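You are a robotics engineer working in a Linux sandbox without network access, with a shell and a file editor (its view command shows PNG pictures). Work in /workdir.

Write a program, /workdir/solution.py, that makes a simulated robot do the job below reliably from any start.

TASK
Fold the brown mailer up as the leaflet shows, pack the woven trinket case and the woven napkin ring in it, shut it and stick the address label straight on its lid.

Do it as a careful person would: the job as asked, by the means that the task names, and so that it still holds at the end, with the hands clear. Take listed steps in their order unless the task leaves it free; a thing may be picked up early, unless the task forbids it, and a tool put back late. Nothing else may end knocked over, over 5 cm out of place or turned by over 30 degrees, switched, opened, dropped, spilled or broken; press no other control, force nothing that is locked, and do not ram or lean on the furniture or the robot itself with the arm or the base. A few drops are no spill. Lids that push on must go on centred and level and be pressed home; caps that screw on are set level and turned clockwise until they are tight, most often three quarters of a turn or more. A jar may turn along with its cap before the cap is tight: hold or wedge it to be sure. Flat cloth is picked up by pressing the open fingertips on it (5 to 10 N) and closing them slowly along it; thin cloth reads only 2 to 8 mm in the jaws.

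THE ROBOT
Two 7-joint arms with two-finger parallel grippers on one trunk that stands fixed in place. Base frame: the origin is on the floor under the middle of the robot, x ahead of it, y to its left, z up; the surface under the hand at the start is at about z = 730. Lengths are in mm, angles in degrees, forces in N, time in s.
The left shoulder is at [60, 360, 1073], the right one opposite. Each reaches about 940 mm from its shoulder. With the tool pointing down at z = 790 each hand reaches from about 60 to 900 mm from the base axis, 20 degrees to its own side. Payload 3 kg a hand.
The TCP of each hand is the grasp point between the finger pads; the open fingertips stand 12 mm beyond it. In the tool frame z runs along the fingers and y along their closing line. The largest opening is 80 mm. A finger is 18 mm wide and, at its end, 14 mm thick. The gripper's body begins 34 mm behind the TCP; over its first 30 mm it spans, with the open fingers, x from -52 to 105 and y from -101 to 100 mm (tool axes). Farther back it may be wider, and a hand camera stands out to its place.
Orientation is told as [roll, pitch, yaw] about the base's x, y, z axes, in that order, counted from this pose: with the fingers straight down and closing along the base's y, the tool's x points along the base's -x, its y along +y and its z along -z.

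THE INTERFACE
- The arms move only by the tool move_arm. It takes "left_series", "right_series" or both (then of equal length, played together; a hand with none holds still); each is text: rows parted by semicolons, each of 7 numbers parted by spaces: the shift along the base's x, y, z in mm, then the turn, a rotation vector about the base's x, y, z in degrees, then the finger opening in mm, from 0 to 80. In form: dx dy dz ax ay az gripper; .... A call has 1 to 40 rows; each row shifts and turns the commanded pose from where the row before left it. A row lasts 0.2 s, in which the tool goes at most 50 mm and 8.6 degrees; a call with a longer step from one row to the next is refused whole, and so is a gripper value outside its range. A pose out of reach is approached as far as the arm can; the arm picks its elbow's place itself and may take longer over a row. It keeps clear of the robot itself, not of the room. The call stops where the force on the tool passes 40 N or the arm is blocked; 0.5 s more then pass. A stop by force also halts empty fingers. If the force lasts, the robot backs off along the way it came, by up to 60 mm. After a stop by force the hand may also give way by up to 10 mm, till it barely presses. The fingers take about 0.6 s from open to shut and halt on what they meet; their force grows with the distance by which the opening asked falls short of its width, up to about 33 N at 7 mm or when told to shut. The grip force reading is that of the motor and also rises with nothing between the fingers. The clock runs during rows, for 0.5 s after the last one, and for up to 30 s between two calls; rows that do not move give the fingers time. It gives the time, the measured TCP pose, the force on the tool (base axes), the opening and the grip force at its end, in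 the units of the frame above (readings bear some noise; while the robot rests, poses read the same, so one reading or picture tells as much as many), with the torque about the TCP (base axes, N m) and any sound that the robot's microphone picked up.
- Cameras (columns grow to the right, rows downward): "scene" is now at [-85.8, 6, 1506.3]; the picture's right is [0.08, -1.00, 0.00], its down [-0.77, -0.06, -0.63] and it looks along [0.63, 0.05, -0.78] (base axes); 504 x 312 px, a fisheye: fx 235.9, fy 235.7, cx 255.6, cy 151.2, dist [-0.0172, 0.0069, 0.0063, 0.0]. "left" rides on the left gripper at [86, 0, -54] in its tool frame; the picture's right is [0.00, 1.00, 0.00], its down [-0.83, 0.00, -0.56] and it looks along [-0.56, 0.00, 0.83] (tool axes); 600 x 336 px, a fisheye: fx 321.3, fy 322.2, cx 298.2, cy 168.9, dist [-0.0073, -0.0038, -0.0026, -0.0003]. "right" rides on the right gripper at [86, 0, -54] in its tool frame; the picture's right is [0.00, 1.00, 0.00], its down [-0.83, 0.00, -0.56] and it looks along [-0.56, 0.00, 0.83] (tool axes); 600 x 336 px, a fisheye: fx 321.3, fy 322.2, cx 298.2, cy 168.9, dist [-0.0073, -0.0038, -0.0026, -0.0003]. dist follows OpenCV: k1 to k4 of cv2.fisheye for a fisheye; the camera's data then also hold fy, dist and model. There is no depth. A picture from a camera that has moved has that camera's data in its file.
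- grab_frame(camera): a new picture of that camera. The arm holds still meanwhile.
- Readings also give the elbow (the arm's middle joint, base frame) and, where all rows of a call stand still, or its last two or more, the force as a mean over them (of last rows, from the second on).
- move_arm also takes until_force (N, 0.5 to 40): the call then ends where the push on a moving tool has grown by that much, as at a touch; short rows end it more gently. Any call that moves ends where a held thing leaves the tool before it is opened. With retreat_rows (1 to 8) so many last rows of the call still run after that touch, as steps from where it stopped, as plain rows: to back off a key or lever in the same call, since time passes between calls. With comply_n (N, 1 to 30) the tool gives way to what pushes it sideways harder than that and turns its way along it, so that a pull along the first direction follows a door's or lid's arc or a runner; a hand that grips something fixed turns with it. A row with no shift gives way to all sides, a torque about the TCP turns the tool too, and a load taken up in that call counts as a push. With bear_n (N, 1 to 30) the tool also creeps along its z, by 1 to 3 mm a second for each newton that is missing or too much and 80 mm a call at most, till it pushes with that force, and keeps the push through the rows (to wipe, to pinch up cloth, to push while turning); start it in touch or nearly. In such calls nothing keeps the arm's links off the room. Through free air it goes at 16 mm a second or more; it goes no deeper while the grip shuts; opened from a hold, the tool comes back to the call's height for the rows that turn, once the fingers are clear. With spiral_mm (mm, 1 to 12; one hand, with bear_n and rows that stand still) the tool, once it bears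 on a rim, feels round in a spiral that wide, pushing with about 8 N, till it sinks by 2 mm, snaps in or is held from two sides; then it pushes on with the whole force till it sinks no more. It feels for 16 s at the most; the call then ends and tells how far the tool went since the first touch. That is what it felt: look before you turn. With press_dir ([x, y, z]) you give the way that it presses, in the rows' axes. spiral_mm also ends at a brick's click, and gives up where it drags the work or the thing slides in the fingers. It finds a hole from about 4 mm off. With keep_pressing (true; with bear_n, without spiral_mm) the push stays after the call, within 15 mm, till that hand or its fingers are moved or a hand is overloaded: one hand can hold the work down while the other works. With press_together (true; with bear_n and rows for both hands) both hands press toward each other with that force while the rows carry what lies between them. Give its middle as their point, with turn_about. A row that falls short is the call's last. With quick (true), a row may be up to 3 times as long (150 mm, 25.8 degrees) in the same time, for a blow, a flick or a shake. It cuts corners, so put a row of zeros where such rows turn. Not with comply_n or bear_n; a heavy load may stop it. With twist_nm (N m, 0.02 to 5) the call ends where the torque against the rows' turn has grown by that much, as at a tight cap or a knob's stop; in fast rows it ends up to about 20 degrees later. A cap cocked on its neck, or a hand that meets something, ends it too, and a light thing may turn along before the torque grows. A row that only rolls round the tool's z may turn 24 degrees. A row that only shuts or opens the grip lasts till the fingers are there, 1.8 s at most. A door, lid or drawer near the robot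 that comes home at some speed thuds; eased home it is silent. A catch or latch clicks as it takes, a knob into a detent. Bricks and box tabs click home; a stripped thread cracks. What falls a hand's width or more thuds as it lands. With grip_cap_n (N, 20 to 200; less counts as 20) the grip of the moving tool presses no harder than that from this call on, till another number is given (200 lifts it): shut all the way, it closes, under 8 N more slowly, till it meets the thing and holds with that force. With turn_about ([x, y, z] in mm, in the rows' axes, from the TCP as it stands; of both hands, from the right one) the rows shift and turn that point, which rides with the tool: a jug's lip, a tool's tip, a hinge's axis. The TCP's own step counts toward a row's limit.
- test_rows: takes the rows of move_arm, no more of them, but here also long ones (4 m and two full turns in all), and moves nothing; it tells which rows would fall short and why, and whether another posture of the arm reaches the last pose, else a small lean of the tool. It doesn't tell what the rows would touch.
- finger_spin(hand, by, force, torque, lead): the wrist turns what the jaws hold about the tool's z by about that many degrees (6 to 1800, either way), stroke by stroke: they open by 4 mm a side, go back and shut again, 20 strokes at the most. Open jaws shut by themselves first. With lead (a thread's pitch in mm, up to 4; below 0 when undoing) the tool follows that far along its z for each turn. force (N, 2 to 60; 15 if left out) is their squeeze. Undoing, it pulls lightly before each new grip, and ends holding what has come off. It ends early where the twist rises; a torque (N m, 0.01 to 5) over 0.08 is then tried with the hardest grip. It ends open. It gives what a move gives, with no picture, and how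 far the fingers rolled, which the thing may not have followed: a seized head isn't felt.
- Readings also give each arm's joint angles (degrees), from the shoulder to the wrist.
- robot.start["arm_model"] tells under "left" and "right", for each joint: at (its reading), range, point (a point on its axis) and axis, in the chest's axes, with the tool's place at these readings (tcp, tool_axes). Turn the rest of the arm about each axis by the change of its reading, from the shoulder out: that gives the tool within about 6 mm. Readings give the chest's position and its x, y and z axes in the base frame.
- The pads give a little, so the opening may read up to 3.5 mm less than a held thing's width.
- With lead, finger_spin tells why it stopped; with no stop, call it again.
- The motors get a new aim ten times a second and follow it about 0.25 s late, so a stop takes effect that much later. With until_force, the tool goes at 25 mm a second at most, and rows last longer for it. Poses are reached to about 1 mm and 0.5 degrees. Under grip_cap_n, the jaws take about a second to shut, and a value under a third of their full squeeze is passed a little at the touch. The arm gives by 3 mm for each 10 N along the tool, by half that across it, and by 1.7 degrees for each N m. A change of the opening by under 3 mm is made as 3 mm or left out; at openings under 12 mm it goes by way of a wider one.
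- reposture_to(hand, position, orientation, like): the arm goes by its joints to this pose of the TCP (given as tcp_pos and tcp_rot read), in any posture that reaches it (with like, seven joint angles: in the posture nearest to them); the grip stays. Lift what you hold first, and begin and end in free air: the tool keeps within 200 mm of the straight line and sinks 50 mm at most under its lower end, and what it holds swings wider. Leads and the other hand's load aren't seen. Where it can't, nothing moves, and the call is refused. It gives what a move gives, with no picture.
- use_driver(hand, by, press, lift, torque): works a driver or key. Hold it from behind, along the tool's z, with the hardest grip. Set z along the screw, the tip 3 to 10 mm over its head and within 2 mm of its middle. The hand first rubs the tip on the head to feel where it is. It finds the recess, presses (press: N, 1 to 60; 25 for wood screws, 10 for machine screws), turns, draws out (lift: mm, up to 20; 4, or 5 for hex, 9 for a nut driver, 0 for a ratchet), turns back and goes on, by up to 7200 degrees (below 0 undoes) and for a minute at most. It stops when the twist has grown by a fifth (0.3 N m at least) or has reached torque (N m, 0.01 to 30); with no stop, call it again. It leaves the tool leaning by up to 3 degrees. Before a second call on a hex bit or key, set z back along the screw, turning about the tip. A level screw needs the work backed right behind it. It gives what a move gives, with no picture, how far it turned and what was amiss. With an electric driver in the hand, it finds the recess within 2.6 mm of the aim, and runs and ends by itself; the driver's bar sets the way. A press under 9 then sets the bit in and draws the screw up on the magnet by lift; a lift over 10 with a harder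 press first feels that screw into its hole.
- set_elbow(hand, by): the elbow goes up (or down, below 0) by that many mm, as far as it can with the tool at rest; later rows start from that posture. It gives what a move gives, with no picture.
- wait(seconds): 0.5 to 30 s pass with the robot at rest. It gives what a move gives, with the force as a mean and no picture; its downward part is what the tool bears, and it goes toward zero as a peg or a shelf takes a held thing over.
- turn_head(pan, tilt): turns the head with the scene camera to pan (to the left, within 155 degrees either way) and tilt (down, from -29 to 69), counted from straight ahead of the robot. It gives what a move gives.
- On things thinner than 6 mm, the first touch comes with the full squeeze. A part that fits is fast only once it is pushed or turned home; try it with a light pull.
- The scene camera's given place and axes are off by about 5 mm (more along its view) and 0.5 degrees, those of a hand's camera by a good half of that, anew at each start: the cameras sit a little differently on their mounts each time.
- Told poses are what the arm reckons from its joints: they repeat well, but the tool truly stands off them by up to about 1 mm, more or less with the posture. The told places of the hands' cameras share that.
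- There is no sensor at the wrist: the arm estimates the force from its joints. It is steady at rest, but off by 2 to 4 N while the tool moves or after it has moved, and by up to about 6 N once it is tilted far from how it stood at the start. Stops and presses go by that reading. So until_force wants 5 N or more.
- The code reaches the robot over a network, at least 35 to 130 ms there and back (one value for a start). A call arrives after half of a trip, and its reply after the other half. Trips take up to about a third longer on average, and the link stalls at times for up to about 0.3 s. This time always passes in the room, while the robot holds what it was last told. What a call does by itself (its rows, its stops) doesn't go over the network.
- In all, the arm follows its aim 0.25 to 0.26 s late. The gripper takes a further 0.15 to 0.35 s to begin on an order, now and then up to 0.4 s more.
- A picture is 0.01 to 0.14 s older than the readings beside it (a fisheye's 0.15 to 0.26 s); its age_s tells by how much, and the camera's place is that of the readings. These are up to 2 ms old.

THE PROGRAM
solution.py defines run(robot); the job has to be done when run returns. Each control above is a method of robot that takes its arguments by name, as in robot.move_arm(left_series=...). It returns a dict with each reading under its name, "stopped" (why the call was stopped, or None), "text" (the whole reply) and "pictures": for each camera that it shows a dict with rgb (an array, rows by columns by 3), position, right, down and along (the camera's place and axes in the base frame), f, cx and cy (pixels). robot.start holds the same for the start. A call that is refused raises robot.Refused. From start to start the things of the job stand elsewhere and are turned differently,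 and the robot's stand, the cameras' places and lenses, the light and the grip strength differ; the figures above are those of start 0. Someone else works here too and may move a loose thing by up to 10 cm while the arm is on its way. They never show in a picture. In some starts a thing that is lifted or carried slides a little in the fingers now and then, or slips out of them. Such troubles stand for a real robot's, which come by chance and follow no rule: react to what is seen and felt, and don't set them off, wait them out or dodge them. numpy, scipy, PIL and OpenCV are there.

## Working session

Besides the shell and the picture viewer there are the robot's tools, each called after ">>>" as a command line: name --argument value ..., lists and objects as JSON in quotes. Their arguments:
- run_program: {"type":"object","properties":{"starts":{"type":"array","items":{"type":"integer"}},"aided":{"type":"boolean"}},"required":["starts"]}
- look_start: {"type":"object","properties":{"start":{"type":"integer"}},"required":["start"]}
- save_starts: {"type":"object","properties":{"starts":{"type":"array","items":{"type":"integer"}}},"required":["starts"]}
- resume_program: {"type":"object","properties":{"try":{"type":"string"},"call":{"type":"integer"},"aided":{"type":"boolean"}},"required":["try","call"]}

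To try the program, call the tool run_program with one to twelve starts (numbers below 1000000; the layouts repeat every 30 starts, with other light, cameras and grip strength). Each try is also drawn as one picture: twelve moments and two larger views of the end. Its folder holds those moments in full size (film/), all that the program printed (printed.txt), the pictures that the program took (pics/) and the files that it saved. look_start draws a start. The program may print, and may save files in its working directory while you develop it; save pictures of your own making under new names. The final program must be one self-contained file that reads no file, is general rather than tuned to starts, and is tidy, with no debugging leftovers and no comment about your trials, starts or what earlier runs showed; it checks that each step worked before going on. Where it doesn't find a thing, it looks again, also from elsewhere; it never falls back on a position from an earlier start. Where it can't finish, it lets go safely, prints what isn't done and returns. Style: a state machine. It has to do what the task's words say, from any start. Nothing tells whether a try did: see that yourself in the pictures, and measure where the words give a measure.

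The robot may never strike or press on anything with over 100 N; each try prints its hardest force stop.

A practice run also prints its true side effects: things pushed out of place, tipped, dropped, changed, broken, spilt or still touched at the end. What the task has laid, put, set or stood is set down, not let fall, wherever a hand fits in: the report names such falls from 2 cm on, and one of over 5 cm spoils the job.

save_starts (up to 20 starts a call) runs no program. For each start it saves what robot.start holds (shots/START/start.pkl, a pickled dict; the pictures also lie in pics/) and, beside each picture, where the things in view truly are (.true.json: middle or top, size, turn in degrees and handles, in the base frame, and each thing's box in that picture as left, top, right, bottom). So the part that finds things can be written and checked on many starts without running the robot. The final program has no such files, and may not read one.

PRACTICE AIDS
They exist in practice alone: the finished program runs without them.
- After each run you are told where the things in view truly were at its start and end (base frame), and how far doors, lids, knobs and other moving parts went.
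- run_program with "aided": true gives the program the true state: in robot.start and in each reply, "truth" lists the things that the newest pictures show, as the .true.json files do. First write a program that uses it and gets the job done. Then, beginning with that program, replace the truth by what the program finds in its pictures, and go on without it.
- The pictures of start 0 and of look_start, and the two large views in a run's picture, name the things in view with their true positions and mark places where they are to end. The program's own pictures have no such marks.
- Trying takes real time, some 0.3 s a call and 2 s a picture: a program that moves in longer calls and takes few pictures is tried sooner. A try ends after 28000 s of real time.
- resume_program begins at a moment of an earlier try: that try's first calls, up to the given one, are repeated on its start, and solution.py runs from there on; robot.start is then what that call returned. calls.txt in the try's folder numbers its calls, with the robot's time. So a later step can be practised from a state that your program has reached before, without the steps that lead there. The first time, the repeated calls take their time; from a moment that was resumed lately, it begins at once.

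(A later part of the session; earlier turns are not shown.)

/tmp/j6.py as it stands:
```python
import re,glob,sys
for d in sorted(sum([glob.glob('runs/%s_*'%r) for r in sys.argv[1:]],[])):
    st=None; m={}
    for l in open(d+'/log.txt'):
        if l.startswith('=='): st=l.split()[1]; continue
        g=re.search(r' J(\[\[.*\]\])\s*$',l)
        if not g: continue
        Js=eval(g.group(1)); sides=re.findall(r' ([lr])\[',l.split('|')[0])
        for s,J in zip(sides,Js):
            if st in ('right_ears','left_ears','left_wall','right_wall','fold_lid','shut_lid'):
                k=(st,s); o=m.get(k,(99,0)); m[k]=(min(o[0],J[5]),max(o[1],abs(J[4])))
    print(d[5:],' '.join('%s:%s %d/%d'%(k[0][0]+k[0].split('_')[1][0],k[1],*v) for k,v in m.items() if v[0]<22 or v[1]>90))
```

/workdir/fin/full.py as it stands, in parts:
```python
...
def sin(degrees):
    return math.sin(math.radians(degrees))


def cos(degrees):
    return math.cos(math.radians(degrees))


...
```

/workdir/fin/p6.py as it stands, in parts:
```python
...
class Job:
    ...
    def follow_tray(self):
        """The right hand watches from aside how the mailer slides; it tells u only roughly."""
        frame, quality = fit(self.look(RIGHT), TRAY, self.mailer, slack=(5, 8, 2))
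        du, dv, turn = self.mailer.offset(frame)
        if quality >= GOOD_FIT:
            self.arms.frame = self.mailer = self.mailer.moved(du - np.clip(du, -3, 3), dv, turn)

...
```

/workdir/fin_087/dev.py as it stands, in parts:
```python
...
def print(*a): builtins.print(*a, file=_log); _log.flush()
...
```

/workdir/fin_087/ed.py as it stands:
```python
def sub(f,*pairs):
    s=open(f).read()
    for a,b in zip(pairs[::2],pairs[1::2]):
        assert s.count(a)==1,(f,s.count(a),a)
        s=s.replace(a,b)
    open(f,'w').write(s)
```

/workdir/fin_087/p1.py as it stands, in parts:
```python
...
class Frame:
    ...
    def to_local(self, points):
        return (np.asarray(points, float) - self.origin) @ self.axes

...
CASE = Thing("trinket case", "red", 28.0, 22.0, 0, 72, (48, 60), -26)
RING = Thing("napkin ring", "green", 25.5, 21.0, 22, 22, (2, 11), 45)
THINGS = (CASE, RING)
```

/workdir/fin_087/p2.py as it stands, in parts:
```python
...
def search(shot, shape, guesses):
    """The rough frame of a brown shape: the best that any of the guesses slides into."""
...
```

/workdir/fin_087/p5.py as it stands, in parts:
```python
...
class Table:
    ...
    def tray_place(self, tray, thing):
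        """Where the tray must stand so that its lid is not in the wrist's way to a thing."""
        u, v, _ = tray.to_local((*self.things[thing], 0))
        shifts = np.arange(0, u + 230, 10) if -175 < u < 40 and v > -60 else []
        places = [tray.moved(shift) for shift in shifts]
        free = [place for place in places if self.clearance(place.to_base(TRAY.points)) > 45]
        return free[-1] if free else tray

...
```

View /workdir/pics/a.png

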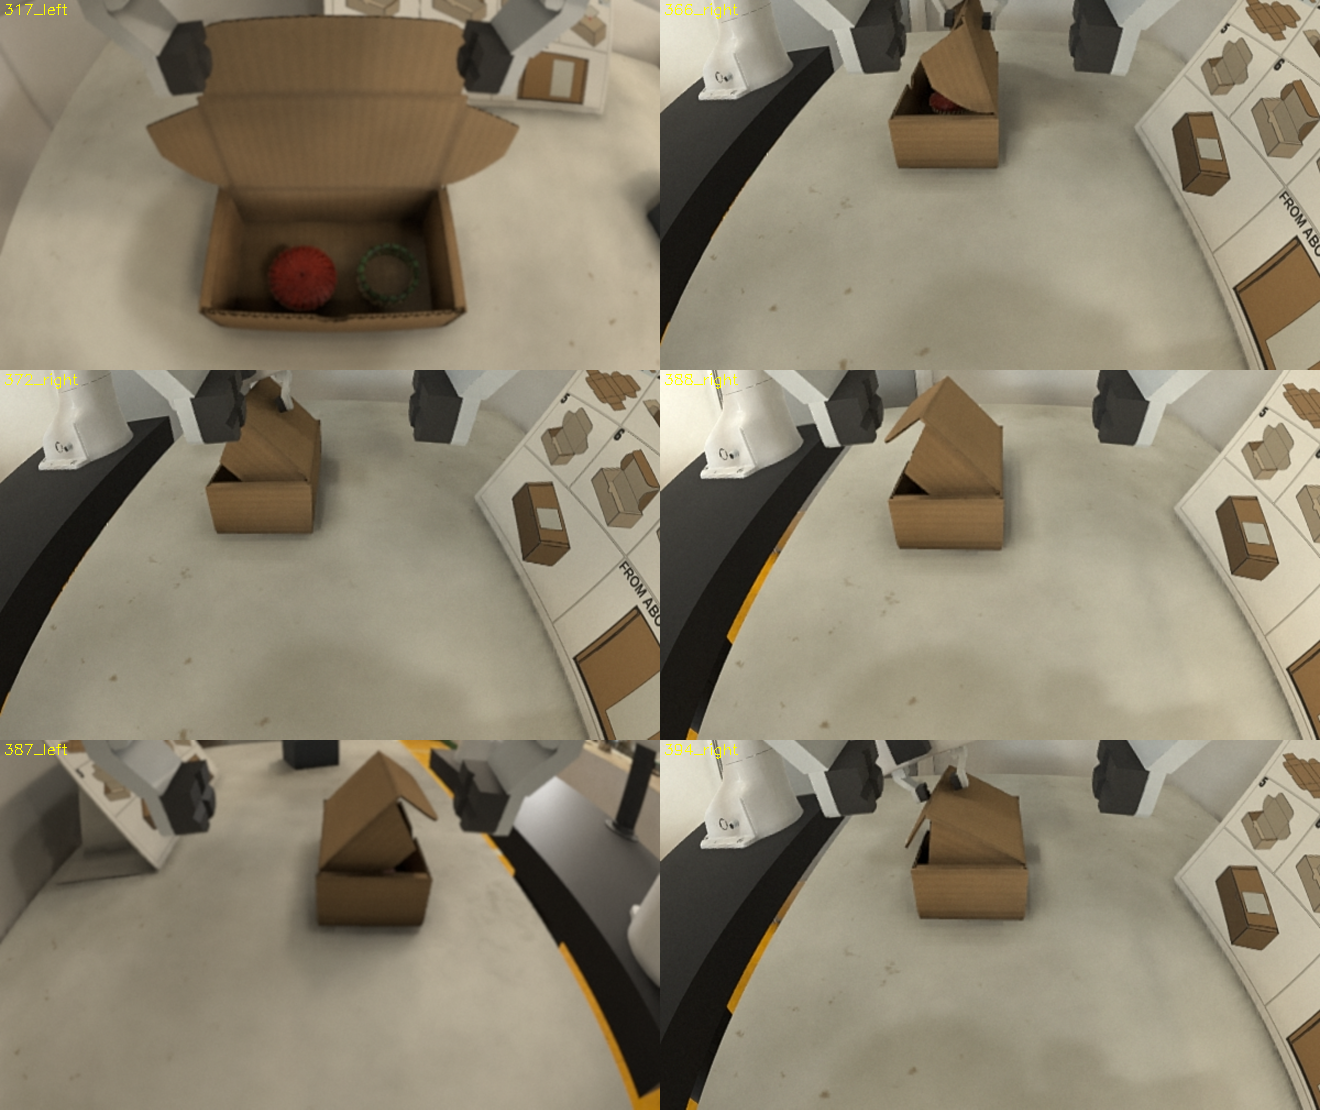

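```bash
cd /workdir; cat > /tmp/bias.py <<'E'
import re,glob,sys,math,numpy as np
np.set_printoptions(precision=1,suppress=True)
for d in sorted(sum([glob.glob('runs/%s_*'%r) for r in sys.argv[1:]],[])):
    L=open(d+'/log.txt').read().split('\n'); st=None; E={}; pos={}; tr=[]
    for l in L:
        if l.startswith('=='):
            st=l.split()[1]
            if st in('fold_lid','shut_lid','take_label') and len(pos)==3:
                m=pos['mailer']; a=math.radians(m[3]); tr.append([round((pos[k][0]-m[0])*math.cos(a)+(pos[k][1]-m[1])*math.sin(a)) for k in ('ring','case')]+[m[1]])
        for k in ('mailer','ring','case'):
            g=re.search(k+r'(\[[^]]*\])',l)
            if g: pos[k]=eval(g.group(1))
        g=re.match(r"   fit \d+ (\w+) (\[.*?\]) q(\S+).*err \[(.*?)\]",l)
        if g and float(g.group(3))>0.7: E.setdefault((st,g.group(1),g.group(2)[2]),[]).append([float(x) for x in g.group(4).split()][:2])
    f=lambda k: np.mean(E[k],0) if k in E else None
    print(d[5:],'cal',f(('calibrate','BLANK','l')),f(('calibrate','BLANK','r')),'L1',f(('left_wall','L1','l')),'R1',f(('right_wall','R1','r')),'tray',f(('pack','TRAY','l')),tr)
E
python3 /tmp/bias.py 086 087 088; grep -n "class Shot" -A62 fin/p2.py; grep -n "^def fit" -A48 fin/p2.py | head -80
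```

```text
086_start37 cal [0.8 0.7] [-1.   0.6] L1 [3.  0.6] R1 [-1.4  0.7] tray [0.5 2.2] [[48, -24, 77], [48, -26, 80], [50, -28, 82]]
086_start42 cal [-1.  -1.8] [-0.2  0.8] L1 [0.2 1.2] R1 [-0.9 -0.4] tray [-1.5  2.1] [[45, -28, 60], [44, -32, 62], [46, -31, 65]]
086_start43 cal [2.9 0.7] [-1.6  0.3] L1 None R1 None tray None []
086_start45 cal [1.2 2. ] [-0.4 -1. ] L1 [-0.8 -1.3] R1 [0.4 0.2] tray [-2.8 -0.7] [[45, -31, 168], [46, -32, 168], [48, -35, 168]]
086_start52 cal [0.7 1.2] [-0.2 -1.4] L1 [0.2 1.8] R1 [-0.4 -0.9] tray [0.6 1.8] [[46, -27, 136], [47, -28, 136], [49, -29, 135]]
086_start62 cal [ 1.  -1.7] [-0.6  0.1] L1 [ 4.3 -1.1] R1 [-2.1  0.8] tray [2.9 1.3] [[51, -23, 212], [50, -26, 218], [54, -29, 219]]
087_start38 cal [2.8 1.1] [ 0.6 -1.2] L1 [ 3.8 -0.7] R1 [-1.2 -1.4] tray [2.8 0.3] [[49, -24, 138], [48, -28, 143], [52, -26, 146]]
087_start39 cal [ 0.3 -2.1] [-1.7  1. ] L1 [ 1.9 -2.4] R1 [-2.1 -0.5] tray [ 1.4 -0.9] [[48, -24, 136], [49, -28, 153], [52, -29, 156], [52, -29, 156], [52, -29, 156], [52, -29, 156], [52, -29, 156]]
087_start43 cal [3.  0.1] [-1.7  0.1] L1 [1.1 3.1] R1 [-0.4 -1.5] tray [-0.4  4. ] [[46, -27, 78], [49, -27, 82], [52, -28, 83]]
087_start44 cal [0.7 0.7] [-1.  -1.9] L1 [ 2.6 -0.3] R1 [-3.2 -2.3] tray [1.5 1.4] [[46, -28, 136], [50, -31, 163], [51, -33, 166]]
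087_start46 cal [-1.6 -0.7] [ 0.8 -1.5] L1 [-1.1 -0.3] R1 [-0.6 -1.2] tray [-1.9  1.1] [[43, -30, 13], [46, -32, 15], [48, -34, 15]]
087_start50 cal [2.2 1.4] [-0.6  0.1] L1 [3.  0.5] R1 [-1.6 -0.4] tray [1.8 1.6] [[48, -25, 77], [48, -29, 82], [50, -29, 84]]
087_start51 cal [-1.3 -2.3] [0.3 1.1] L1 [3.  1.1] R1 [-0.8 -0.6] tray [1.7 0.5] [[47, -25, 107], [50, -26, 113], [53, -27, 114]]
087_start55 cal [-2.1 -0.4] [-0.2  1.2] L1 [-1.3 -0.1] R1 [-0.1  1.2] tray [-2.7  1.1] [[43, -30, 132], [43, -31, 134], [44, -30, 135]]
088_start34 cal [-2.6  0.6] [ 0.3 -0.7] L1 [-1.8  0.2] R1 [-1.  -0.6] tray [-2.3  1. ] [[45, -28, 27], [47, -31, 28], [48, -32, 30]]
088_start40 cal [2.6 2.5] [-1.5  1.1] L1 [2.7 1.3] R1 [-0.8  0.5] tray [2.5 1.5] [[48, -24, 153], [53, -29, 178], [58, -33, 181], [59, -37, 182], [58, -41, 183], [59, -46, 183]]
088_start56 cal [ 4.5 -0.6] [-0.9 -0.3] L1 [4.5 1.4] R1 [-2.7 -0.6] tray [2.8 1. ] [[49, -23, 32], [50, -29, 54], [52, -30, 57]]
088_start57 cal [-1.2  2.2] [1.2 0.1] L1 [3.1 0.8] R1 [-1.7 -0.1] tray [2.8 1.1] [[49, -24, 137], [49, -29, 156], [53, -29, 161]]
088_start58 cal [-0.8 -2.1] [0.7 1.5] L1 [-1.1 -0.1] R1 [-0.8  0.2] tray [-2.8  2.1] [[44, -28, 118], [44, -28, 121], [46, -31, 122]]
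088_start60 cal [2.5 0.4] [ 0.  -0.5] L1 [2.6 0.7] R1 [-1.2 -0.4] tray [1.9 1.9] [[48, -25, 6], [51, -26, 10], [53, -26, 10]]
088_start61 cal [2.4 0.8] [0.5 1.4] L1 [-1.5 -0.4] R1 [-1.2 -0.6] tray [-2.1  0.5] [[44, -28, 89], [45, -29, 91], [46, -30, 93]]
088_start69 cal [1.  1.5] [-0.1 -0.2] L1 [0.9 1.5] R1 [-0.9 -0.9] tray [-0.1  2.4] [[45, -28, 136], [44, -29, 139], [45, -32, 139]]
7:class Shot:
8-    """A fisheye picture. Its colours are told relative to those of the table top."""
9-
10-    def __init__(self, camera, picture, mount=None):
11-        self.camera = camera
12-        self.mount = np.zeros(6) if mount is None else mount
13-        self.position = vec(*picture["position"])
14-        self.axes = np.column_stack([picture["right"], picture["down"], picture["along"]])
15-        self.focal = vec(picture["f"], picture.get("fy", picture["f"]))
16-        self.centre = vec(picture["cx"], picture["cy"])
17-        self.distortion = [*picture.get("dist", (0, 0, 0, 0))][::-1] + [1]
18-        rgb = np.asarray(picture["rgb"], np.float32)
19-        self.rgb = rgb / self._table_colour(rgb)
20-
21-    def _table_colour(self, rgb):
22-        spots = grid(range(300, 800, 8), range(-480, 480, 8), [TABLE])
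23-        colours = sample(rgb, self.project(spots))
24-        colours = colours[colours[:, 2] > 0]
25-        if len(colours) < 50:
26-            colours = rgb.reshape(-1, 3)
27-        bright = np.median(colours[colours[:, 2] >= np.percentile(colours[:, 2], 80)], 0)
28-        r, g, b = (colours / bright).T
29-        return np.median(colours[(abs(r - b) < 0.1 * (r + b)) & (g > 0.55)], 0).astype(np.float32)
30-
31-    def project(self, points, mount=None):
32-        """Pixels of points in the base frame; mount corrects the camera's told pose."""
33-        mount = self.mount if mount is None else mount
34-        local = (np.asarray(points, float) - self.position) @ self.axes - mount[:3]
35-        local = local @ Rotation.from_rotvec(mount[3:], degrees=True).as_matrix()
36-        radius = np.hypot(local[..., 0], local[..., 1]) + 1e-9
37-        angle = np.minimum(np.arctan2(radius, local[..., 2]), 1.4)
38-        scale = angle * np.polyval(self.distortion, angle ** 2) / radius
39-        return self.centre + self.focal * local[..., :2] * scale[..., None]
40-
41-    def in_view(self, pixels, margin=0):
42-        size = vec(*self.rgb.shape[1::-1]) - 1
43-        return ((pixels >= margin) & (pixels <= size - margin)).all(-1)
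44-
45-    def top_view(self, xs, ys, height):
46-        """The picture laid out on a level plane (rows along x), and that plane's points."""
47-        x, y = np.meshgrid(xs, ys, indexing="ij")
48-        points = np.dstack([x, y, np.full(x.shape, TABLE + height)])
49-        return sample(self.rgb, self.project(points), outside=1.0), points
50-
51-    def silhouette(self, shape, frame, zoom=1):
52-        rows, columns = self.rgb.shape[:2]
53-        mask = np.zeros((rows * zoom, columns * zoom), np.uint8)
54-        for face in shape.faces:
55-            outline = self.project(frame.to_base(face)) * zoom
56-            cv2.fillPoly(mask, [np.round(outline * 16).astype(np.int32)], 1, shift=4)
57-        return mask
58-
59-
60-def sample(image, pixels, outside=0.0):
61-    """Values of an image between its pixels."""
62-    at = np.moveaxis(pixels[..., ::-1], -1, 0)
63-    if image.ndim == 2:
64-        return ndimage.map_coordinates(image, at, order=1, cval=outside, output=np.float32)
65-    return np.stack([sample(image[..., i], pixels, outside) for i in range(3)], -1)
66-
67-
68-def contrast(a, b):
69-    return (a - b) / (a + b + 0.02)
149:def fit(shots, shape, guess, slack=(15, 15, 6), channel=brownness, calibrate=False):
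150-    """Fit a shape's frame to its edges. Gives the frame and the share of edges that agree.
151-
152-    slack tells how far the guess may be off. With calibrate the shots are of one camera,
153-    whose mount is fitted too and left in them.
154-    """
155-    spread = vec(*slack, *((2, 2, 2, 0.15, 0.15, 0.15) if calibrate else ()))
156-    state = np.zeros(len(spread))
157-
158-    def mount(shot, x):
159-        return x[3:] if calibrate else shot.mount
160-
161-    def misses(x):
162-        frame = guess.moved(*x[:3])
163-        return np.concatenate([
164-            ((shot.project(frame.to_base(points), mount(shot, x)) - found) * normals).sum(1)
165-            for shot, (points, normals, found, _) in zip(shots, readings)])
166-
167-    for reach in (14, 8, 4, 3):
168-        readings = [read_edges(shot, shape, guess.moved(*state[:3]), reach, channel)
169-                    for shot in shots]
170-        sharp = np.concatenate([reading[3] for reading in readings])
171-        if sharp.sum() < 12:
172-            return guess, 0.0
173-        for _ in range(4):
174-            miss = misses(state)
175-            slopes = np.array([(misses(state + d) - miss) / 0.01
176-                               for d in np.eye(len(state)) * 0.01])
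177-            weighted = slopes * sharp / (1 + (miss / (reach / 4)) ** 2) / 8
178-            state = state - np.linalg.solve(weighted @ slopes.T + np.diag(spread ** -2),
179-                                            weighted @ miss + state / spread ** 2)
180-        for shot in shots:
181-            shot.mount = mount(shot, state)
182-    return guess.moved(*state[:3]), float((sharp & (abs(misses(state)) < 1.5)).mean())
183-
184-
185:def fit_together(shots, shape, guess):
186-    """The two arms err differently, so shots that nearly agree are also judged one by one."""
187-    frame, quality = fit(shots, shape, guess)
188-    if quality < GOOD_FIT and len(shots) > 1:
189-        fits = [fit([shot], shape, frame, slack=(3, 3, 1)) for shot in shots]
190-        quality = max(quality, np.mean([share * own.near(frame, 7, 3) for own, share in fits]))
191-    return frame, quality
192-
193-
194-def front_edge(shot, xs, ys, hidden):
195-    """x of the table's front edge: the farthest clear step down to the darker floor, or None.
196-
197-    hidden masks the part of the picture that shows the mailer.
198-    """
199-    view, points = shot.top_view(xs, ys, 0)
200-    slopes = ndimage.gaussian_filter1d(view[..., 2], 1.5, axis=0, order=1, mode="nearest")
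201-    hidden = sample(hidden.astype(np.uint8), shot.project(points), outside=1) > 0
202-    slopes[ndimage.binary_dilation(hidden, iterations=4)] = np.nan
203-    slope = np.array([np.nanmedian(row) if np.isfinite(row).sum() > 15 else 0 for row in slopes])
204-    peaks = (slope == ndimage.maximum_filter1d(slope, 7)) & (slope > max(0.012, slope.max() / 2))
205-    return float(xs[peaks].max()) if peaks.any() else None
206-
207-
208-def left_end(shot, edge):
209-    """y of the table's left end, which shows as a faint straight step."""
210-    ys = np.arange(400, 780, 4.0)
211-    view, _ = shot.top_view(np.arange(edge + 120, edge + 430, 4.0), ys, 0)
212-    slopes = ndimage.gaussian_filter1d(view.mean(-1), 1.5, order=1, mode="nearest")
213-    return float(ys[abs(np.median(slopes, 0)).argmax()])
214-
215-
216-def find_thing(shot, thing, xs, ys, base=0.0):
217-    """(x, y) of a round thing of its colour and size within the given ranges, or None."""
218-    view, points = shot.top_view(xs, ys, base + thing.height / 2)
219-    cell = xs[1] - xs[0]
220-    for blob in blobs(colour_mask(view, thing.colour), closing=round(5 / cell)):
221-        hull = cv2.convexHull(points[blob][:, :2].astype(np.float32))
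222-        width, length = sorted(cv2.minAreaRect(hull)[1])
223-        if 1.3 < width / thing.radius < 2.7 and length / thing.radius < 3.8:
224-            moments = cv2.moments(hull)
225-            return vec(moments["m10"], moments["m01"]) / moments["m00"]
226-    return None
227-
228-
```

```bash
cd /workdir; ls runs/088_start57/pics | head -30; grep -E "fit 1[0-9] BLANK|fit [0-9]+ (TRAY|L1)" runs/088_start57/log.txt | head -12; cat runs/088_start57/pics/$(ls runs/088_start57/pics | grep left.json | sed -n 2p) | head -c 900; ls fin; head -30 fin/t_fit*.py | head -60
```

```text
000_left.json
000_left.png
000_right.json
000_right.png
000_scene.json
000_scene.png
007_scene.json
007_scene.png
012_left.json
012_left.png
013_right.json
013_right.png
018_left.json
018_left.png
019_right.json
019_right.png
023_left.json
023_left.png
039_left.json
039_left.png
040_right.json
040_right.png
051_left.json
051_left.png
052_right.json
052_right.png
060_left.json
060_left.png
061_right.json
061_right.png
   fit 16 BLANK ['left', 'left'] q0.95 [528.6  62.6 165.4] moved [-1.8 -4.   0.5] err [-1.2  2.2  0.4] [-0.6 -0.6  3.1  0.1 -0.  -0. ] [-0.6 -0.6  3.1  0.1 -0.  -0. ]
   fit 16 BLANK ['right', 'right'] q0.90 [526.8  65.2 165.3] moved [ 0.6 -6.1  0.3] err [1.2 0.1 0.3] [ 1.3  1.5 -3.8 -0.1  0.1  0. ] [ 1.3  1.5 -3.8 -0.1  0.1  0. ]
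   fit 159 L1 ['left'] q0.73 [503.3 134.  -89.9] moved [ 3.8  1.1 -0.3] err [ 3.  -0.7  0.1]
   fit 179 L1 ['left'] q0.96 [504.7 133.5 -89.7] moved [0.5 1.4 0.2] err [3.5 0.7 0.3]
   fit 186 L1 ['left'] q0.97 [504.8 133.9 -89.6] moved [-0.3  0.1  0.1] err [3.1 0.8 0.4]
   fit 271 TRAY ['left'] q0.99 [504.  134.3 -89.2] moved [ 3.3 -0.9  0.3] err [ 2.7  1.  -0.2]
   fit 281 TRAY ['left'] q0.77 [504.3 134.  -89.3] moved [ 0.3  0.3 -0.1] err [ 3.   1.3 -0.3]
   fit 289 TRAY ['left'] q0.98 [504.3 134.1 -89.1] moved [-0.1 -0.1  0.2] err [ 2.9  1.2 -0.1]
   fit 300 TRAY ['left'] q0.75 [503.8 134.1 -89.1] moved [-0.  -0.5  0. ] err [ 2.9  0.8 -0.1]
   fit 308 TRAY ['left'] q0.99 [504.5 133.7 -89.2] moved [ 0.4  0.6 -0.1] err [ 2.3  1.4 -0.2]
   fit 341 TRAY ['right'] q0.88 [510.  141.4 -88.6] moved [-7.6  5.6  0.7] err [-1.4  0.  -0.6]
   fit 344 TRAY ['right'] q0.87 [515.2 146.1 -88.7] moved [-7.6  5.4 -0.1] err [-2.1  0.3 -0.7]
{"position": [707.8, 159.1, 1029.5], "right": [-0.0004, -1.0, -0.003], "down": [-0.8264, -0.0014, 0.5631], "along": [-0.5631, 0.0027, -0.8264], "f": 321.3, "cx": 298.2, "cy": 168.9, "fy": 322.2, "dist": [-0.0073, -0.0038, -0.0026, -0.0003], "model": "fisheye", "age_s": 0.169}L
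S
T
dev.py
ed.py
full.py
mk
p1.py
p2.py
p3.py
p4.py
p5.py
p6.py
probe1.py
probe2.py
scene.pkl
t_c43.py
t_cal.py
t_col.py
t_dls.py
t_dls2.py
t_ease.py
t_edge.py
t_hold.py
t_lab.py
t_lab2.py
t_lay.py
t_lid.py
t_out.py
t_park.py
t_plan.py
t_post.py
t_rep.py
t_scene.py
t_sim.py
t_sim2.py
t_sim3.py
t_sim4.py
t_thing.py
t_tw.pyhead: cannot open 'fin/t_fit*.py' for reading: No such file or directory
```

```bash
cd /workdir/fin; cat > /tmp/e1.py <<'E'
from ed import sub
sub('p1.py','25.5, 21.0, 22, 22, (2, 11), 45)','25.5, 21.0, -22, 22, (2, 11), 33)')
sub('p6.py','du - np.clip(du, -3, 3)','du - np.clip(du, -8, 8)')
sub('p5.py',
'''        u, v, _ = tray.to_local((*self.things[thing], 0))
        shifts = np.arange(0, u + 230, 10) if -175 < u < 40 and v > -60 else []
''','''        u, v, _ = tray.to_local((*self.things[thing], 0)) - thing.grip * U
        room = np.interp(v, (60, 100, 180, 220), (175, 220, 220, 175))
        shifts = np.arange(0, u + max(230, room + 25), 10) if -room < u < 40 and v > -60 else []
''')
E
PYTHONPATH=. python3 /tmp/e1.py; ./mk "" 0; sed -n 165,178p p1.py
```

```text
LABEL_W = 75.0              # the label's height on its feeder
LABEL, STUCK_LABEL = (Shape([[(u, v, w) for u, v in rectangle(-30, 30, -40, 40)]])
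                      for w in (LABEL_W, 59))
TRAY_BLOCK = vec(-130, -55, -1), vec(130, 90, 210)
FEEDER = vec(-60, -40, -1), vec(60, 102, 77)    # its corners in the label's frame

# The case is taken across, the ring by its wall: grip is the TCP's distance from the middle,
# opening and held tell the jaws' width before and in the grip, spot is u in the mailer.
Thing = namedtuple("Thing", "name colour radius height grip opening held spot")
CASE = Thing("trinket case", "red", 28.0, 22.0, 0, 72, (48, 60), -26)
RING = Thing("napkin ring", "green", 25.5, 21.0, -22, 22, (2, 11), 33)
THINGS = (CASE, RING)
```

>>> run_program --starts '[40,57,54,59]' --aided true

```text
start 40: the program ran to its end; ended at 733 s after 428 calls; force stops 0; side effects: none; picture: runs/089_start40/film.png
truly, at the start (base frame, mm): brown mailer middle [387.0, -66.0, 731.0], turned -103.0 degrees; woven trinket case middle [566.0, 305.0, 741.0], turned -110.0 degrees; brown mailer inside top [391.0, -67.0, 733.0], turned -103.0 degrees; woven napkin ring middle [426.0, 247.0, 740.0], turned -10.0 degrees; address label middle [467.0, -346.0, 805.0], turned -70.0 degrees; brown mailer left inner wall middle [430.0, 114.0, 731.0], turned to -0.0 degrees (shut 90.0, open 0.0); brown mailer left wall top middle [423.0, 84.0, 731.0], turned to -0.0 degrees (shut 90.0, open 0.0); label feeder middle [508.0, -331.0, 767.0], turned -70.0 degrees; brown mailer right lid wing middle [518.0, -203.0, 731.0], turned to 0.0 degrees (shut 90.0, open 0.0); brown mailer lid middle [541.0, -102.0, 731.0], turned to -0.0 degrees (shut 90.0, open 0.0); brown mailer left back ear middle [490.0, 25.0, 731.0], turned to 0.0 degrees (shut 90.0, open 0.0); brown mailer left outer wall middle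 [415.0, 53.0, 731.0], turned to -0.0 degrees (shut 90.0, open 0.0); brown mailer tuck flap middle [614.0, -120.0, 731.0], turned to -0.0 degrees (shut 90.0, open 0.0); brown mailer right back ear middle [438.0, -193.0, 731.0], turned to 0.0 degrees (shut 90.0, open 0.0); brown mailer back wall middle [465.0, -84.0, 731.0], turned to -0.0 degrees (shut 90.0, open 0.0); brown mailer left lid wing middle [565.0, -3.0, 731.0], turned to 0.0 degrees (shut 90.0, open 0.0)
truly, at the end (base frame, mm): address label middle [504.0, 126.0, 788.0], turned -90.0 degrees; label feeder middle [508.0, -331.0, 767.0], turned -70.0 degrees; brown mailer left wall top middle [498.0, 245.0, 789.0], turned to 90.4 degrees (shut 90.0, open 0.0); brown mailer left outer wall middle [498.0, 248.0, 760.0], turned to 89.5 degrees (shut 90.0, open 0.0); brown mailer left lid wing middle [499.0, 236.0, 766.0], turned to 91.0 degrees (shut 90.0, open 0.0); brown mailer left inner wall middle [498.0, 241.0, 761.0], turned to 88.9 degrees (shut 90.0, open 0.0); brown mailer lid middle [498.0, 155.0, 786.0], turned to 91.5 degrees (shut 90.0, open 0.0); brown mailer back wall middle [549.0, 154.0, 760.0], turned to 91.2 degrees (shut 90.0, open 0.0); brown mailer front wall middle [446.0, 155.0, 760.0], turned to 89.3 degrees (shut 90.0, open 0.0); brown mailer tuck flap middle [449.0, 155.0, 759.0], turned to 88.0 degrees (shut 90.0, open 0.0); brown mailer right wall top middle [498.0, 64.0, 788.0], turned to 91.0 degrees (shut 90.0, open 0.0); brown mailer right lid wing middle [499.0, 72.0, 765.0], turned to 89.4 degrees (shut 90.0, open 0.0)
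truly, parts that move: brown mailer left inner wall turns from 90 (shut) to 0 (open) degrees: -0 at the start, -0 to 120.4 on the way, 88.9 at the end; brown mailer left wall top turns from 90 (shut) to 0 (open) degrees: -0 at the start, -0 to 92 on the way, 90.4 at the end; brown mailer right lid wing turns from 90 (shut) to 0 (open) degrees: 0 at the start, 0 to 172 on the way, 89.4 at the end; brown mailer lid turns from 90 (shut) to 0 (open) degrees: -0 at the start, -1.7 to 91.5 on the way, 91.5 at the end; brown mailer left back ear turns from 90 (shut) to 0 (open) degrees: 0 at the start, -1.2 to 149.5 on the way, 89.4 at the end; brown mailer left outer wall turns from 90 (shut) to 0 (open) degrees: -0 at the start, -2.6 to 90.6 on the way, 89.5 at the end; brown mailer tuck flap turns from 90 (shut) to 0 (open) degrees: -0 at the start, -0.1 to 127.4 on the way, 88 at the end; brown mailer right back ear turns from 90 (shut) to 0 (open) degrees: 0 at the start, 0 to 147.2 on the way, 89.4 at the end

start 57: the program ran to its end; ended at 769 s after 459 calls; force stops 0; side effects: none; picture: runs/089_start57/film.png
truly, at the start (base frame, mm): brown mailer middle [528.0, 65.0, 731.0], turned 165.0 degrees; woven trinket case middle [644.0, 331.0, 741.0], turned -32.0 degrees; brown mailer inside top [527.0, 61.0, 733.0], turned 165.0 degrees; woven napkin ring middle [396.0, 272.0, 740.0], turned 135.0 degrees; address label middle [625.0, -268.0, 805.0], turned -60.0 degrees; label feeder middle [663.0, -247.0, 767.0], turned -60.0 degrees; brown mailer left lid wing middle [587.0, -115.0, 731.0], turned to 0.0 degrees (shut 90.0, open 0.0); brown mailer front wall middle [548.0, 142.0, 731.0], turned to 0.0 degrees (shut 90.0,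 open 0.0); brown mailer right front ear middle [439.0, 170.0, 731.0], turned to -0.0 degrees (shut 90.0, open 0.0); brown mailer left back ear middle [616.0, -40.0, 731.0], turned to 0.0 degrees (shut 90.0, open 0.0); brown mailer tuck flap middle [468.0, -160.0, 731.0], turned to -0.0 degrees (shut 90.0, open 0.0); brown mailer left front ear middle [656.0, 112.0, 731.0], turned to -0.0 degrees (shut 90.0, open 0.0); brown mailer lid middle [487.0, -88.0, 731.0], turned to -0.0 degrees (shut 90.0, open 0.0); brown mailer back wall middle [507.0, -12.0, 731.0], turned to -0.0 degrees (shut 90.0, open 0.0); brown mailer left inner wall middle [707.0, 18.0, 731.0], turned to -0.0 degrees (shut 90.0, open 0.0); brown mailer left wall top middle [677.0, 26.0, 731.0], turned to -0.0 degrees (shut 90.0, open 0.0)
truly, at the end (base frame, mm): address label middle [513.0, 114.0, 788.0], turned -89.0 degrees; brown mailer left wall top middle [507.0, 232.0, 789.0], turned to 90.0 degrees (shut 90.0, open 0.0); brown mailer left outer wall middle [507.0, 235.0, 760.0], turned to 89.5 degrees (shut 90.0, open 0.0); brown mailer left lid wing middle [508.0, 223.0, 766.0], turned to 90.8 degrees (shut 90.0, open 0.0); brown mailer left inner wall middle [507.0, 228.0, 761.0], turned to 89.3 degrees (shut 90.0, open 0.0); label feeder middle [663.0, -247.0, 767.0], turned -60.0 degrees; brown mailer lid middle [508.0, 142.0, 786.0], turned to 91.5 degrees (shut 90.0, open 0.0); brown mailer back wall middle [559.0, 142.0, 760.0], turned to 91.2 degrees (shut 90.0, open 0.0); brown mailer front wall middle [456.0, 141.0, 760.0], turned to 89.3 degrees (shut 90.0, open 0.0); brown mailer tuck flap middle [459.0, 141.0, 759.0], turned to 88.0 degrees (shut 90.0, open 0.0)
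truly, parts that move: brown mailer left lid wing turns from 90 (shut) to 0 (open) degrees: 0 at the start, -0.6 to 172 on the way, 90.8 at the end; brown mailer front wall turns from 90 (shut) to 0 (open) degrees: 0 at the start, -1.1 to 90.2 on the way, 89.3 at the end; brown mailer right front ear turns from 90 (shut) to 0 (open) degrees: -0 at the start, -0 to 157.6 on the way, 89.4 at the end; brown mailer left back ear turns from 90 (shut) to 0 (open) degrees: 0 at the start, -1.7 to 150.8 on the way, 89.4 at the end; brown mailer tuck flap turns from 90 (shut) to 0 (open) degrees: -0 at the start, -0 to 123.7 on the way, 88 at the end; brown mailer left front ear turns from 90 (shut) to 0 (open) degrees: -0 at the start, -0 to 155 on the way, 89.4 at the end; brown mailer lid turns from 90 (shut) to 0 (open) degrees: -0 at the start, -2.1 to 91.5 on the way, 91.5 at the end; brown mailer back wall turns from 90 (shut) to 0 (open) degrees: -0 at the start, -0 to 138.8 on the way, 91.2 at the end

start 54: the program ran to its end; ended at 660 s after 390 calls; force stops 0; side effects: none; picture: runs/089_start54/film.png
truly, at the start (base frame, mm): brown mailer middle [601.0, -61.0, 731.0], turned -72.0 degrees; woven trinket case middle [659.0, 304.0, 741.0], turned 60.0 degrees; brown mailer inside top [605.0, -60.0, 733.0], turned -72.0 degrees; woven napkin ring middle [707.0, 210.0, 740.0], turned 35.0 degrees; address label middle [755.0, -342.0, 805.0], turned -61.0 degrees; brown mailer left inner wall middle [543.0, 114.0, 731.0], turned to -0.0 degrees (shut 90.0, open 0.0); brown mailer left wall top middle [553.0, 85.0, 731.0], turned to -0.0 degrees (shut 90.0, open 0.0); brown mailer left back ear middle [640.0, 70.0, 731.0], turned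 to 0.0 degrees (shut 90.0, open 0.0); brown mailer left outer wall middle [563.0, 55.0, 731.0], turned to -0.0 degrees (shut 90.0, open 0.0); brown mailer left lid wing middle [720.0, 87.0, 731.0], turned to 0.0 degrees (shut 90.0, open 0.0); brown mailer right wall top middle [650.0, -207.0, 731.0], turned to -0.0 degrees (shut 90.0, open 0.0); brown mailer right inner wall middle [660.0, -236.0, 731.0], turned to -0.0 degrees (shut 90.0, open 0.0); brown mailer right outer wall middle [640.0, -177.0, 731.0], turned to -0.0 degrees (shut 90.0, open 0.0); brown mailer right front ear middle [562.0, -193.0, 731.0], turned to -0.0 degrees (shut 90.0, open 0.0); brown mailer right back ear middle [712.0, -143.0, 731.0], turned to 0.0 degrees (shut 90.0, open 0.0); brown mailer left front ear middle [491.0, 21.0, 731.0], turned to -0.0 degrees (shut 90.0, open 0.0)
truly, at the end (base frame, mm): address label middle [611.0, 21.0, 788.0], turned -90.0 degrees; brown mailer left wall top middle [601.0, 134.0, 789.0], turned to 84.3 degrees (shut 90.0, open 0.0); label feeder middle [793.0, -321.0, 767.0], turned -61.0 degrees; brown mailer left outer wall middle [601.0, 138.0, 760.0], turned to 89.5 degrees (shut 90.0, open 0.0); brown mailer left inner wall middle [601.0, 131.0, 761.0], turned to 94.9 degrees (shut 90.0, open 0.0)
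truly, parts that move: brown mailer left inner wall turns from 90 (shut) to 0 (open) degrees: -0 at the start, -0 to 118.6 on the way, 94.9 at the end; brown mailer left wall top turns from 90 (shut) to 0 (open) degrees: -0 at the start, -0 to 85.1 on the way, 84.3 at the end; brown mailer left back ear turns from 90 (shut) to 0 (open) degrees: 0 at the start, -1.4 to 147.3 on the way, 89.5 at the end; brown mailer left outer wall turns from 90 (shut) to 0 (open) degrees: -0 at the start, -2.4 to 90.5 on the way, 89.5 at the end; brown mailer left lid wing turns from 90 (shut) to 0 (open) degrees: 0 at the start, -0.1 to 172 on the way, 91.4 at the end; brown mailer right wall top turns from 90 (shut) to 0 (open) degrees: -0 at the start, -0 to 98.7 on the way, 91.6 at the end; brown mailer right inner wall turns from 90 (shut) to 0 (open) degrees: -0 at the start, -0 to 110 on the way, 87.7 at the end; brown mailer right outer wall turns from 90 (shut) to 0 (open) degrees: -0 at the start, -0 to 90.5 on the way, 89.5 at the end

start 59: the program ran to its end; ended at 753 s after 437 calls; force stops 0; side effects: none; picture: runs/089_start59/film.png
truly, at the start (base frame, mm): brown mailer middle [404.0, 3.0, 731.0], turned -104.0 degrees; woven trinket case middle [553.0, 268.0, 741.0], turned -6.0 degrees; brown mailer inside top [408.0, 2.0, 733.0], turned -104.0 degrees; woven napkin ring middle [464.0, 394.0, 740.0], turned -22.0 degrees; address label middle [506.0, -271.0, 805.0], turned -108.0 degrees; leaflet middle [812.0, -4.0, 863.0], turned -90.0 degrees; brown mailer tuck flap middle [630.0, -53.0, 731.0], turned to -0.0 degrees (shut 90.0, open 0.0); brown mailer right lid wing middle [534.0, -135.0, 731.0], turned to 0.0 degrees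 (shut 90.0, open 0.0); label feeder middle [547.0, -285.0, 767.0], turned -108.0 degrees; brown mailer lid middle [558.0, -35.0, 731.0], turned to -0.0 degrees (shut 90.0, open 0.0); brown mailer right back ear middle [453.0, -125.0, 731.0], turned to 0.0 degrees (shut 90.0, open 0.0); brown mailer back wall middle [482.0, -16.0, 731.0], turned to -0.0 degrees (shut 90.0, open 0.0); brown mailer left lid wing middle [583.0, 64.0, 731.0], turned to 0.0 degrees (shut 90.0, open 0.0); brown mailer left back ear middle [507.0, 93.0, 731.0], turned to 0.0 degrees (shut 90.0, open 0.0); brown mailer right outer wall middle [375.0, -116.0, 731.0], turned to -0.0 degrees (shut 90.0, open 0.0); brown mailer right wall top middle [367.0, -147.0, 731.0], turned to -0.0 degrees (shut 90.0, open 0.0)
truly, at the end (base frame, mm): address label middle [507.0, 111.0, 788.0], turned -96.0 degrees; label feeder middle [547.0, -284.0, 767.0], turned -108.0 degrees; brown mailer left wall top middle [513.0, 227.0, 789.0], turned to 90.1 degrees (shut 90.0, open 0.0); brown mailer left outer wall middle [514.0, 230.0, 760.0], turned to 89.5 degrees (shut 90.0, open 0.0); brown mailer left inner wall middle [513.0, 223.0, 761.0], turned to 89.2 degrees (shut 90.0, open 0.0); brown mailer lid middle [505.0, 137.0, 786.0], turned to 91.5 degrees (shut 90.0, open 0.0); brown mailer front wall middle [453.0, 142.0, 760.0], turned to 89.3 degrees (shut 90.0, open 0.0); brown mailer tuck flap middle [456.0, 142.0, 759.0], turned to 88.0 degrees (shut 90.0, open 0.0); brown mailer back wall middle [555.0, 132.0, 760.0], turned to 91.2 degrees (shut 90.0, open 0.0)
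truly, parts that move: brown mailer tuck flap turns from 90 (shut) to 0 (open) degrees: -0 at the start, -0 to 127.1 on the way, 88 at the end; brown mailer right lid wing turns from 90 (shut) to 0 (open) degrees: 0 at the start, -0.4 to 172 on the way, 93.1 at the end; brown mailer lid turns from 90 (shut) to 0 (open) degrees: -0 at the start, -1.8 to 91.5 on the way, 91.5 at the end; brown mailer right back ear turns from 90 (shut) to 0 (open) degrees: 0 at the start, 0 to 148.2 on the way, 89.5 at the end; brown mailer back wall turns from 90 (shut) to 0 (open) degrees: -0 at the start, -0 to 138.7 on the way, 91.2 at the end; brown mailer left lid wing turns from 90 (shut) to 0 (open) degrees: 0 at the start, -1.3 to 172 on the way, 92.3 at the end; brown mailer left back ear turns from 90 (shut) to 0 (open) degrees: 0 at the start, -1.3 to 148.4 on the way, 89.4 at the end; brown mailer right outer wall turns from 90 (shut) to 0 (open) degrees: -0 at the start, -0 to 90.5 on the way, 89.5 at the end
```

```bash
cd /workdir; fin/S 089 200; python3 /tmp/bias.py 089 | cut -c1-14,75-; python3 /tmp/j6.py 089; for s in 54 57; do awk '/== left_wall/{f=1} /== right_wall/{f=0} f' runs/089_start$s/log.txt | grep -v "^   ease" | cut -c1-170 | sed 's/ J\[.*//' | tail -32 > /tmp/lw$s; done; cat /tmp/lw54; awk '/== pack/{f=1} /== fold_lid/{f=0} f' runs/089_start40/log.txt | cut -c1-120 | tail -16
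```

```text
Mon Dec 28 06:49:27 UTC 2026
## runs/089_start40
The mailer is packed and labelled.
END t732 label[504,126,788,-90,3] mailer[498,155,731,-90,0] Lwing=91 Ltop=90 lid=92 Rwing=89 Rtop=91 tuck=88 ring[491,120,743,-22,0] case[490,182,744,-109,0]
## runs/089_start54
The mailer is packed and labelled.
END t660 label[611,21,788,-90,3] mailer[601,44,731,-90,0] Lwing=91 Ltop=84 lid=92 Rwing=94 Rtop=92 tuck=88 ring[596,12,743,9,0] case[591,75,744,61,0]
## runs/089_start57
pack: the trinket case found no footing
The mailer is packed and labelled.
END t769 label[513,114,788,-89,3] mailer[508,141,731,-89,0] Lwing=91 Ltop=90 lid=92 Rwing=89 Rtop=91 tuck=88 ring[502,107,743,123,0] case[498,168,744,-38,0]
## runs/089_start59
pack: the jaws missed the napkin ring
The mailer is packed and labelled.
END t753 label[507,111,788,-96,3] mailer[505,137,731,-96,0] Lwing=92 Ltop=90 lid=92 Rwing=93 Rtop=92 tuck=88 ring[494,102,743,-34,0] case[499,165,744,-11,0]
089_start40 ca6 1.9] [[33, -26, 153], [33, -26, 155], [35, -27, 156]]
089_start54 ca  3.5] [[32, -28, 44], [30, -31, 44], [31, -32, 44]]
089_start57 ca5 1.1] [[32, -25, 138], [32, -26, 140], [35, -26, 142]]
089_start59 ca [ 0.2 -0.3] [[33, -26, 135], [34, -27, 137], [35, -27, 138]]
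089_start40 re:r 12/110 re:l -3/17 le:r 11/23 le:l -2/96 lw:l 10/60 lw:r 1/10 rw:l -4/31 rw:r 12/74 fl:r 8/163 fl:l 6/74 sl:l 18/119
089_start54 re:r 12/84 re:l 9/17 le:r 12/20 le:l 10/76 lw:r 6/4 rw:l 6/20 rw:r 13/34 fl:r 4/142 fl:l 16/50 sl:l 13/86
089_start57 re:r 12/110 re:l -2/16 le:r 10/24 le:l -2/98 lw:l 11/62 lw:r 0/8 rw:l -4/31 rw:r 10/74 fl:r 8/164 fl:l 6/68 sl:l 17/115
089_start59 re:r 12/99 re:l 0/17 le:r 17/27 le:l 0/86 lw:l 10/52 lw:r 7/13 rw:l -1/34 rw:r 18/75 fl:r 10/164 fl:l 6/70 sl:l 14/123
154 t263 locate_he l[-201,-8,180] g79.8 F[-1,0,1] |  
   fit 156 L1 ['left'] q0.96 [595.   43.6 -90.1] moved [0.4 0.1 0.2] err [ 0.4  2.  -0.1]
157 test every row is in reach
158 t267 wedge_und l[-258,-14,87] g0.0 F[-1,0,0] |  
159 t269 wedge_und l[-239,-14,9] g0.0 F[-1,0,1] r[71,-56,30] g2.7 F[-3,2,4] | mailer[593,42,746,-90,9] Router=9 
160 t270 wedge_und l[-211,-14,9] g0.0 F[-1,2,0] |  
161 t272 wedge_und r[68,-56,27] g2.7 F[0,0,5] | mailer[593,43,731,-90,0] Linner=4 Louter=9 Ltop=5 Router=1 
162 t276 fold_side l[-108,-14,93] g0.0 F[-1,-1,0] | Linner=7 Louter=76 Ltop=19 
163 t277 fold_side l[-228,-14,116] g0.0 F[-1,0,1] | Linner=2 Ltop=10 
164 t281 fold_side l[-231,-9,51] g49.5 F[-3,1,2] | Linner=5 Louter=31 Ltop=14 
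165 t284 fold_side l[-141,-9,95] g49.8 F[-3,1,1] | Louter=72 Ltop=28 
166 t286 fold_side l[-100,-9,92] g49.7 F[-5,0,0] | LbackEar=90 Linner=10 Louter=90 Ltop=36 
167 t287 fold_side l[-87,-9,65] g69.3 F[-2,-1,3] | LbackEar=95 LfrontEar=90 Linner=21 Ltop=66 
168 t289 fold_side l[-83,-8,36] g66.4 F[-1,1,2] | Linner=55 Ltop=71 
169 t290 fold_side l[-84,-8,23] g37.8 F[0,-1,2] | LbackEar=89 Linner=85 Ltop=68 
170 t292 fold_side l[-86,-9,20] g22.4 F[2,-1,2] | Linner=98 Ltop=65 
171 t293 lock_wall l[-88,-8,21] g9.0 F[-5,0,2] | Linner=117 
172 t295 lock_wall l[-90,-9,21] g8.8 F[2,-1,-2] | Ltop=61 
173 t296 lock_wall l[-90,-9,17] g18.1 F[-1,-1,3] | Ltop=58 
174 t298 bear l[-89,-8,17] g17.9 F[-3,-11,22] | Linner=109 Ltop=63 
175 t300 bear l[-90,-9,17] g18.1 F[0,-2,5] |  
176 t302 lock_wall l[-90,-9,17] g9.1 F[-1,0,5] | Linner=116 
177 t304 bear l[-90,-8,16] g9.1 F[-4,-10,29] |  
178 t306 bear l[-90,-8,16] g9.1 F[-4,-10,29] | Linner=113 Ltop=67 
179 t308 bear l[-90,-8,16] g9.1 F[-4,-8,29] |  
180 t311 bear l[-90,-8,16] g9.1 F[-4,-8,30] |  
181 t313 bear l[-90,-7,16] g9.2 F[-5,-9,32] | Linner=110 Ltop=71 
182 t316 bear l[-88,-7,14] g13.3 F[0,-3,27] | back=83 Linner=94 Ltop=85 !! heard: click 
183 t318 lock_wall l[-89,-7,15] g18.2 F[-2,0,3] |  
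184 t318 let_up l[-89,-9,15] g18.2 F[-1,0,2] |  
185 t319 lock_wall l[-89,-8,15] g30.2 F[-2,0,4] |  
186 t320 lock_wall l[-90,-9,84] g30.2 F[-1,1,0] |  
297 t506 untwist l[-148,-61,147] g20.3 F[0,1,0] |   J[[0,-7,15,161,29,22,-100]]
298 test every row is in reach
299 t508 hold_fron l[-77,-52,82] g20.3 F[0,-1,-1] |   J[[0,11,22,153,21,14,-88]]
300 t509 hold_fron l[-68,-51,34] g20.3 F[-1,2,-1] |   J[[3,21,20,151,19,6,-86]]
301 t510 hold_fron l[-68,-51,34] g2.7 F[-1,2,-1] | mailer[504,120,732,-89,0]  J[[3,21,20,151,19,6,-86]]
302 t511 hold_fron l[-68,-51,33] g2.7 F[-1,1,4] |   J[[3,21,20,151,19,6,-86]]
303 t512 slide_tra l[-68,-51,34] g2.7 F[-1,2,0] |   J[[3,21,20,151,19,6,-86]]
304 t513 slide_tra l[-69,-51,34] g2.7 F[-1,1,-1] | mailer[496,153,732,-90,0] ring[488,120,744,-21,0] case[487,179,744,-1
305 t514 let_go l[-68,-51,34] g39.8 F[-1,1,-1] |   J[[-4,20,23,154,19,6,-92]]
306 t515 let_go l[-81,-51,103] g39.8 F[0,2,0] |   J[[-10,4,28,156,24,18,-95]]
== pack call 306 t515 cpu12 [-10   4  28 156  24  18 -95] [ -19  -10    9  138    2   52 -101]
307 t519 locate l[-1,-19,228] g79.7 F[-1,1,1] |   J[[-24,-9,51,141,10,45,20]]
308 t521 untwist l[0,-20,228] g79.7 F[1,0,0] |   J[[16,-6,11,142,1,44,26]]
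   fit 310 TRAY ['left'] q0.99 [497.6 150.4 -89.9] moved [-0.4  2.6  0.1] err [2.6 2.6 0.1]
   thing 310 trinket case [490.1 176.2] err [ 4.1 -2.8]
   thing 310 napkin ring [492.8 116. ] err [ 4.8 -4. ]
```

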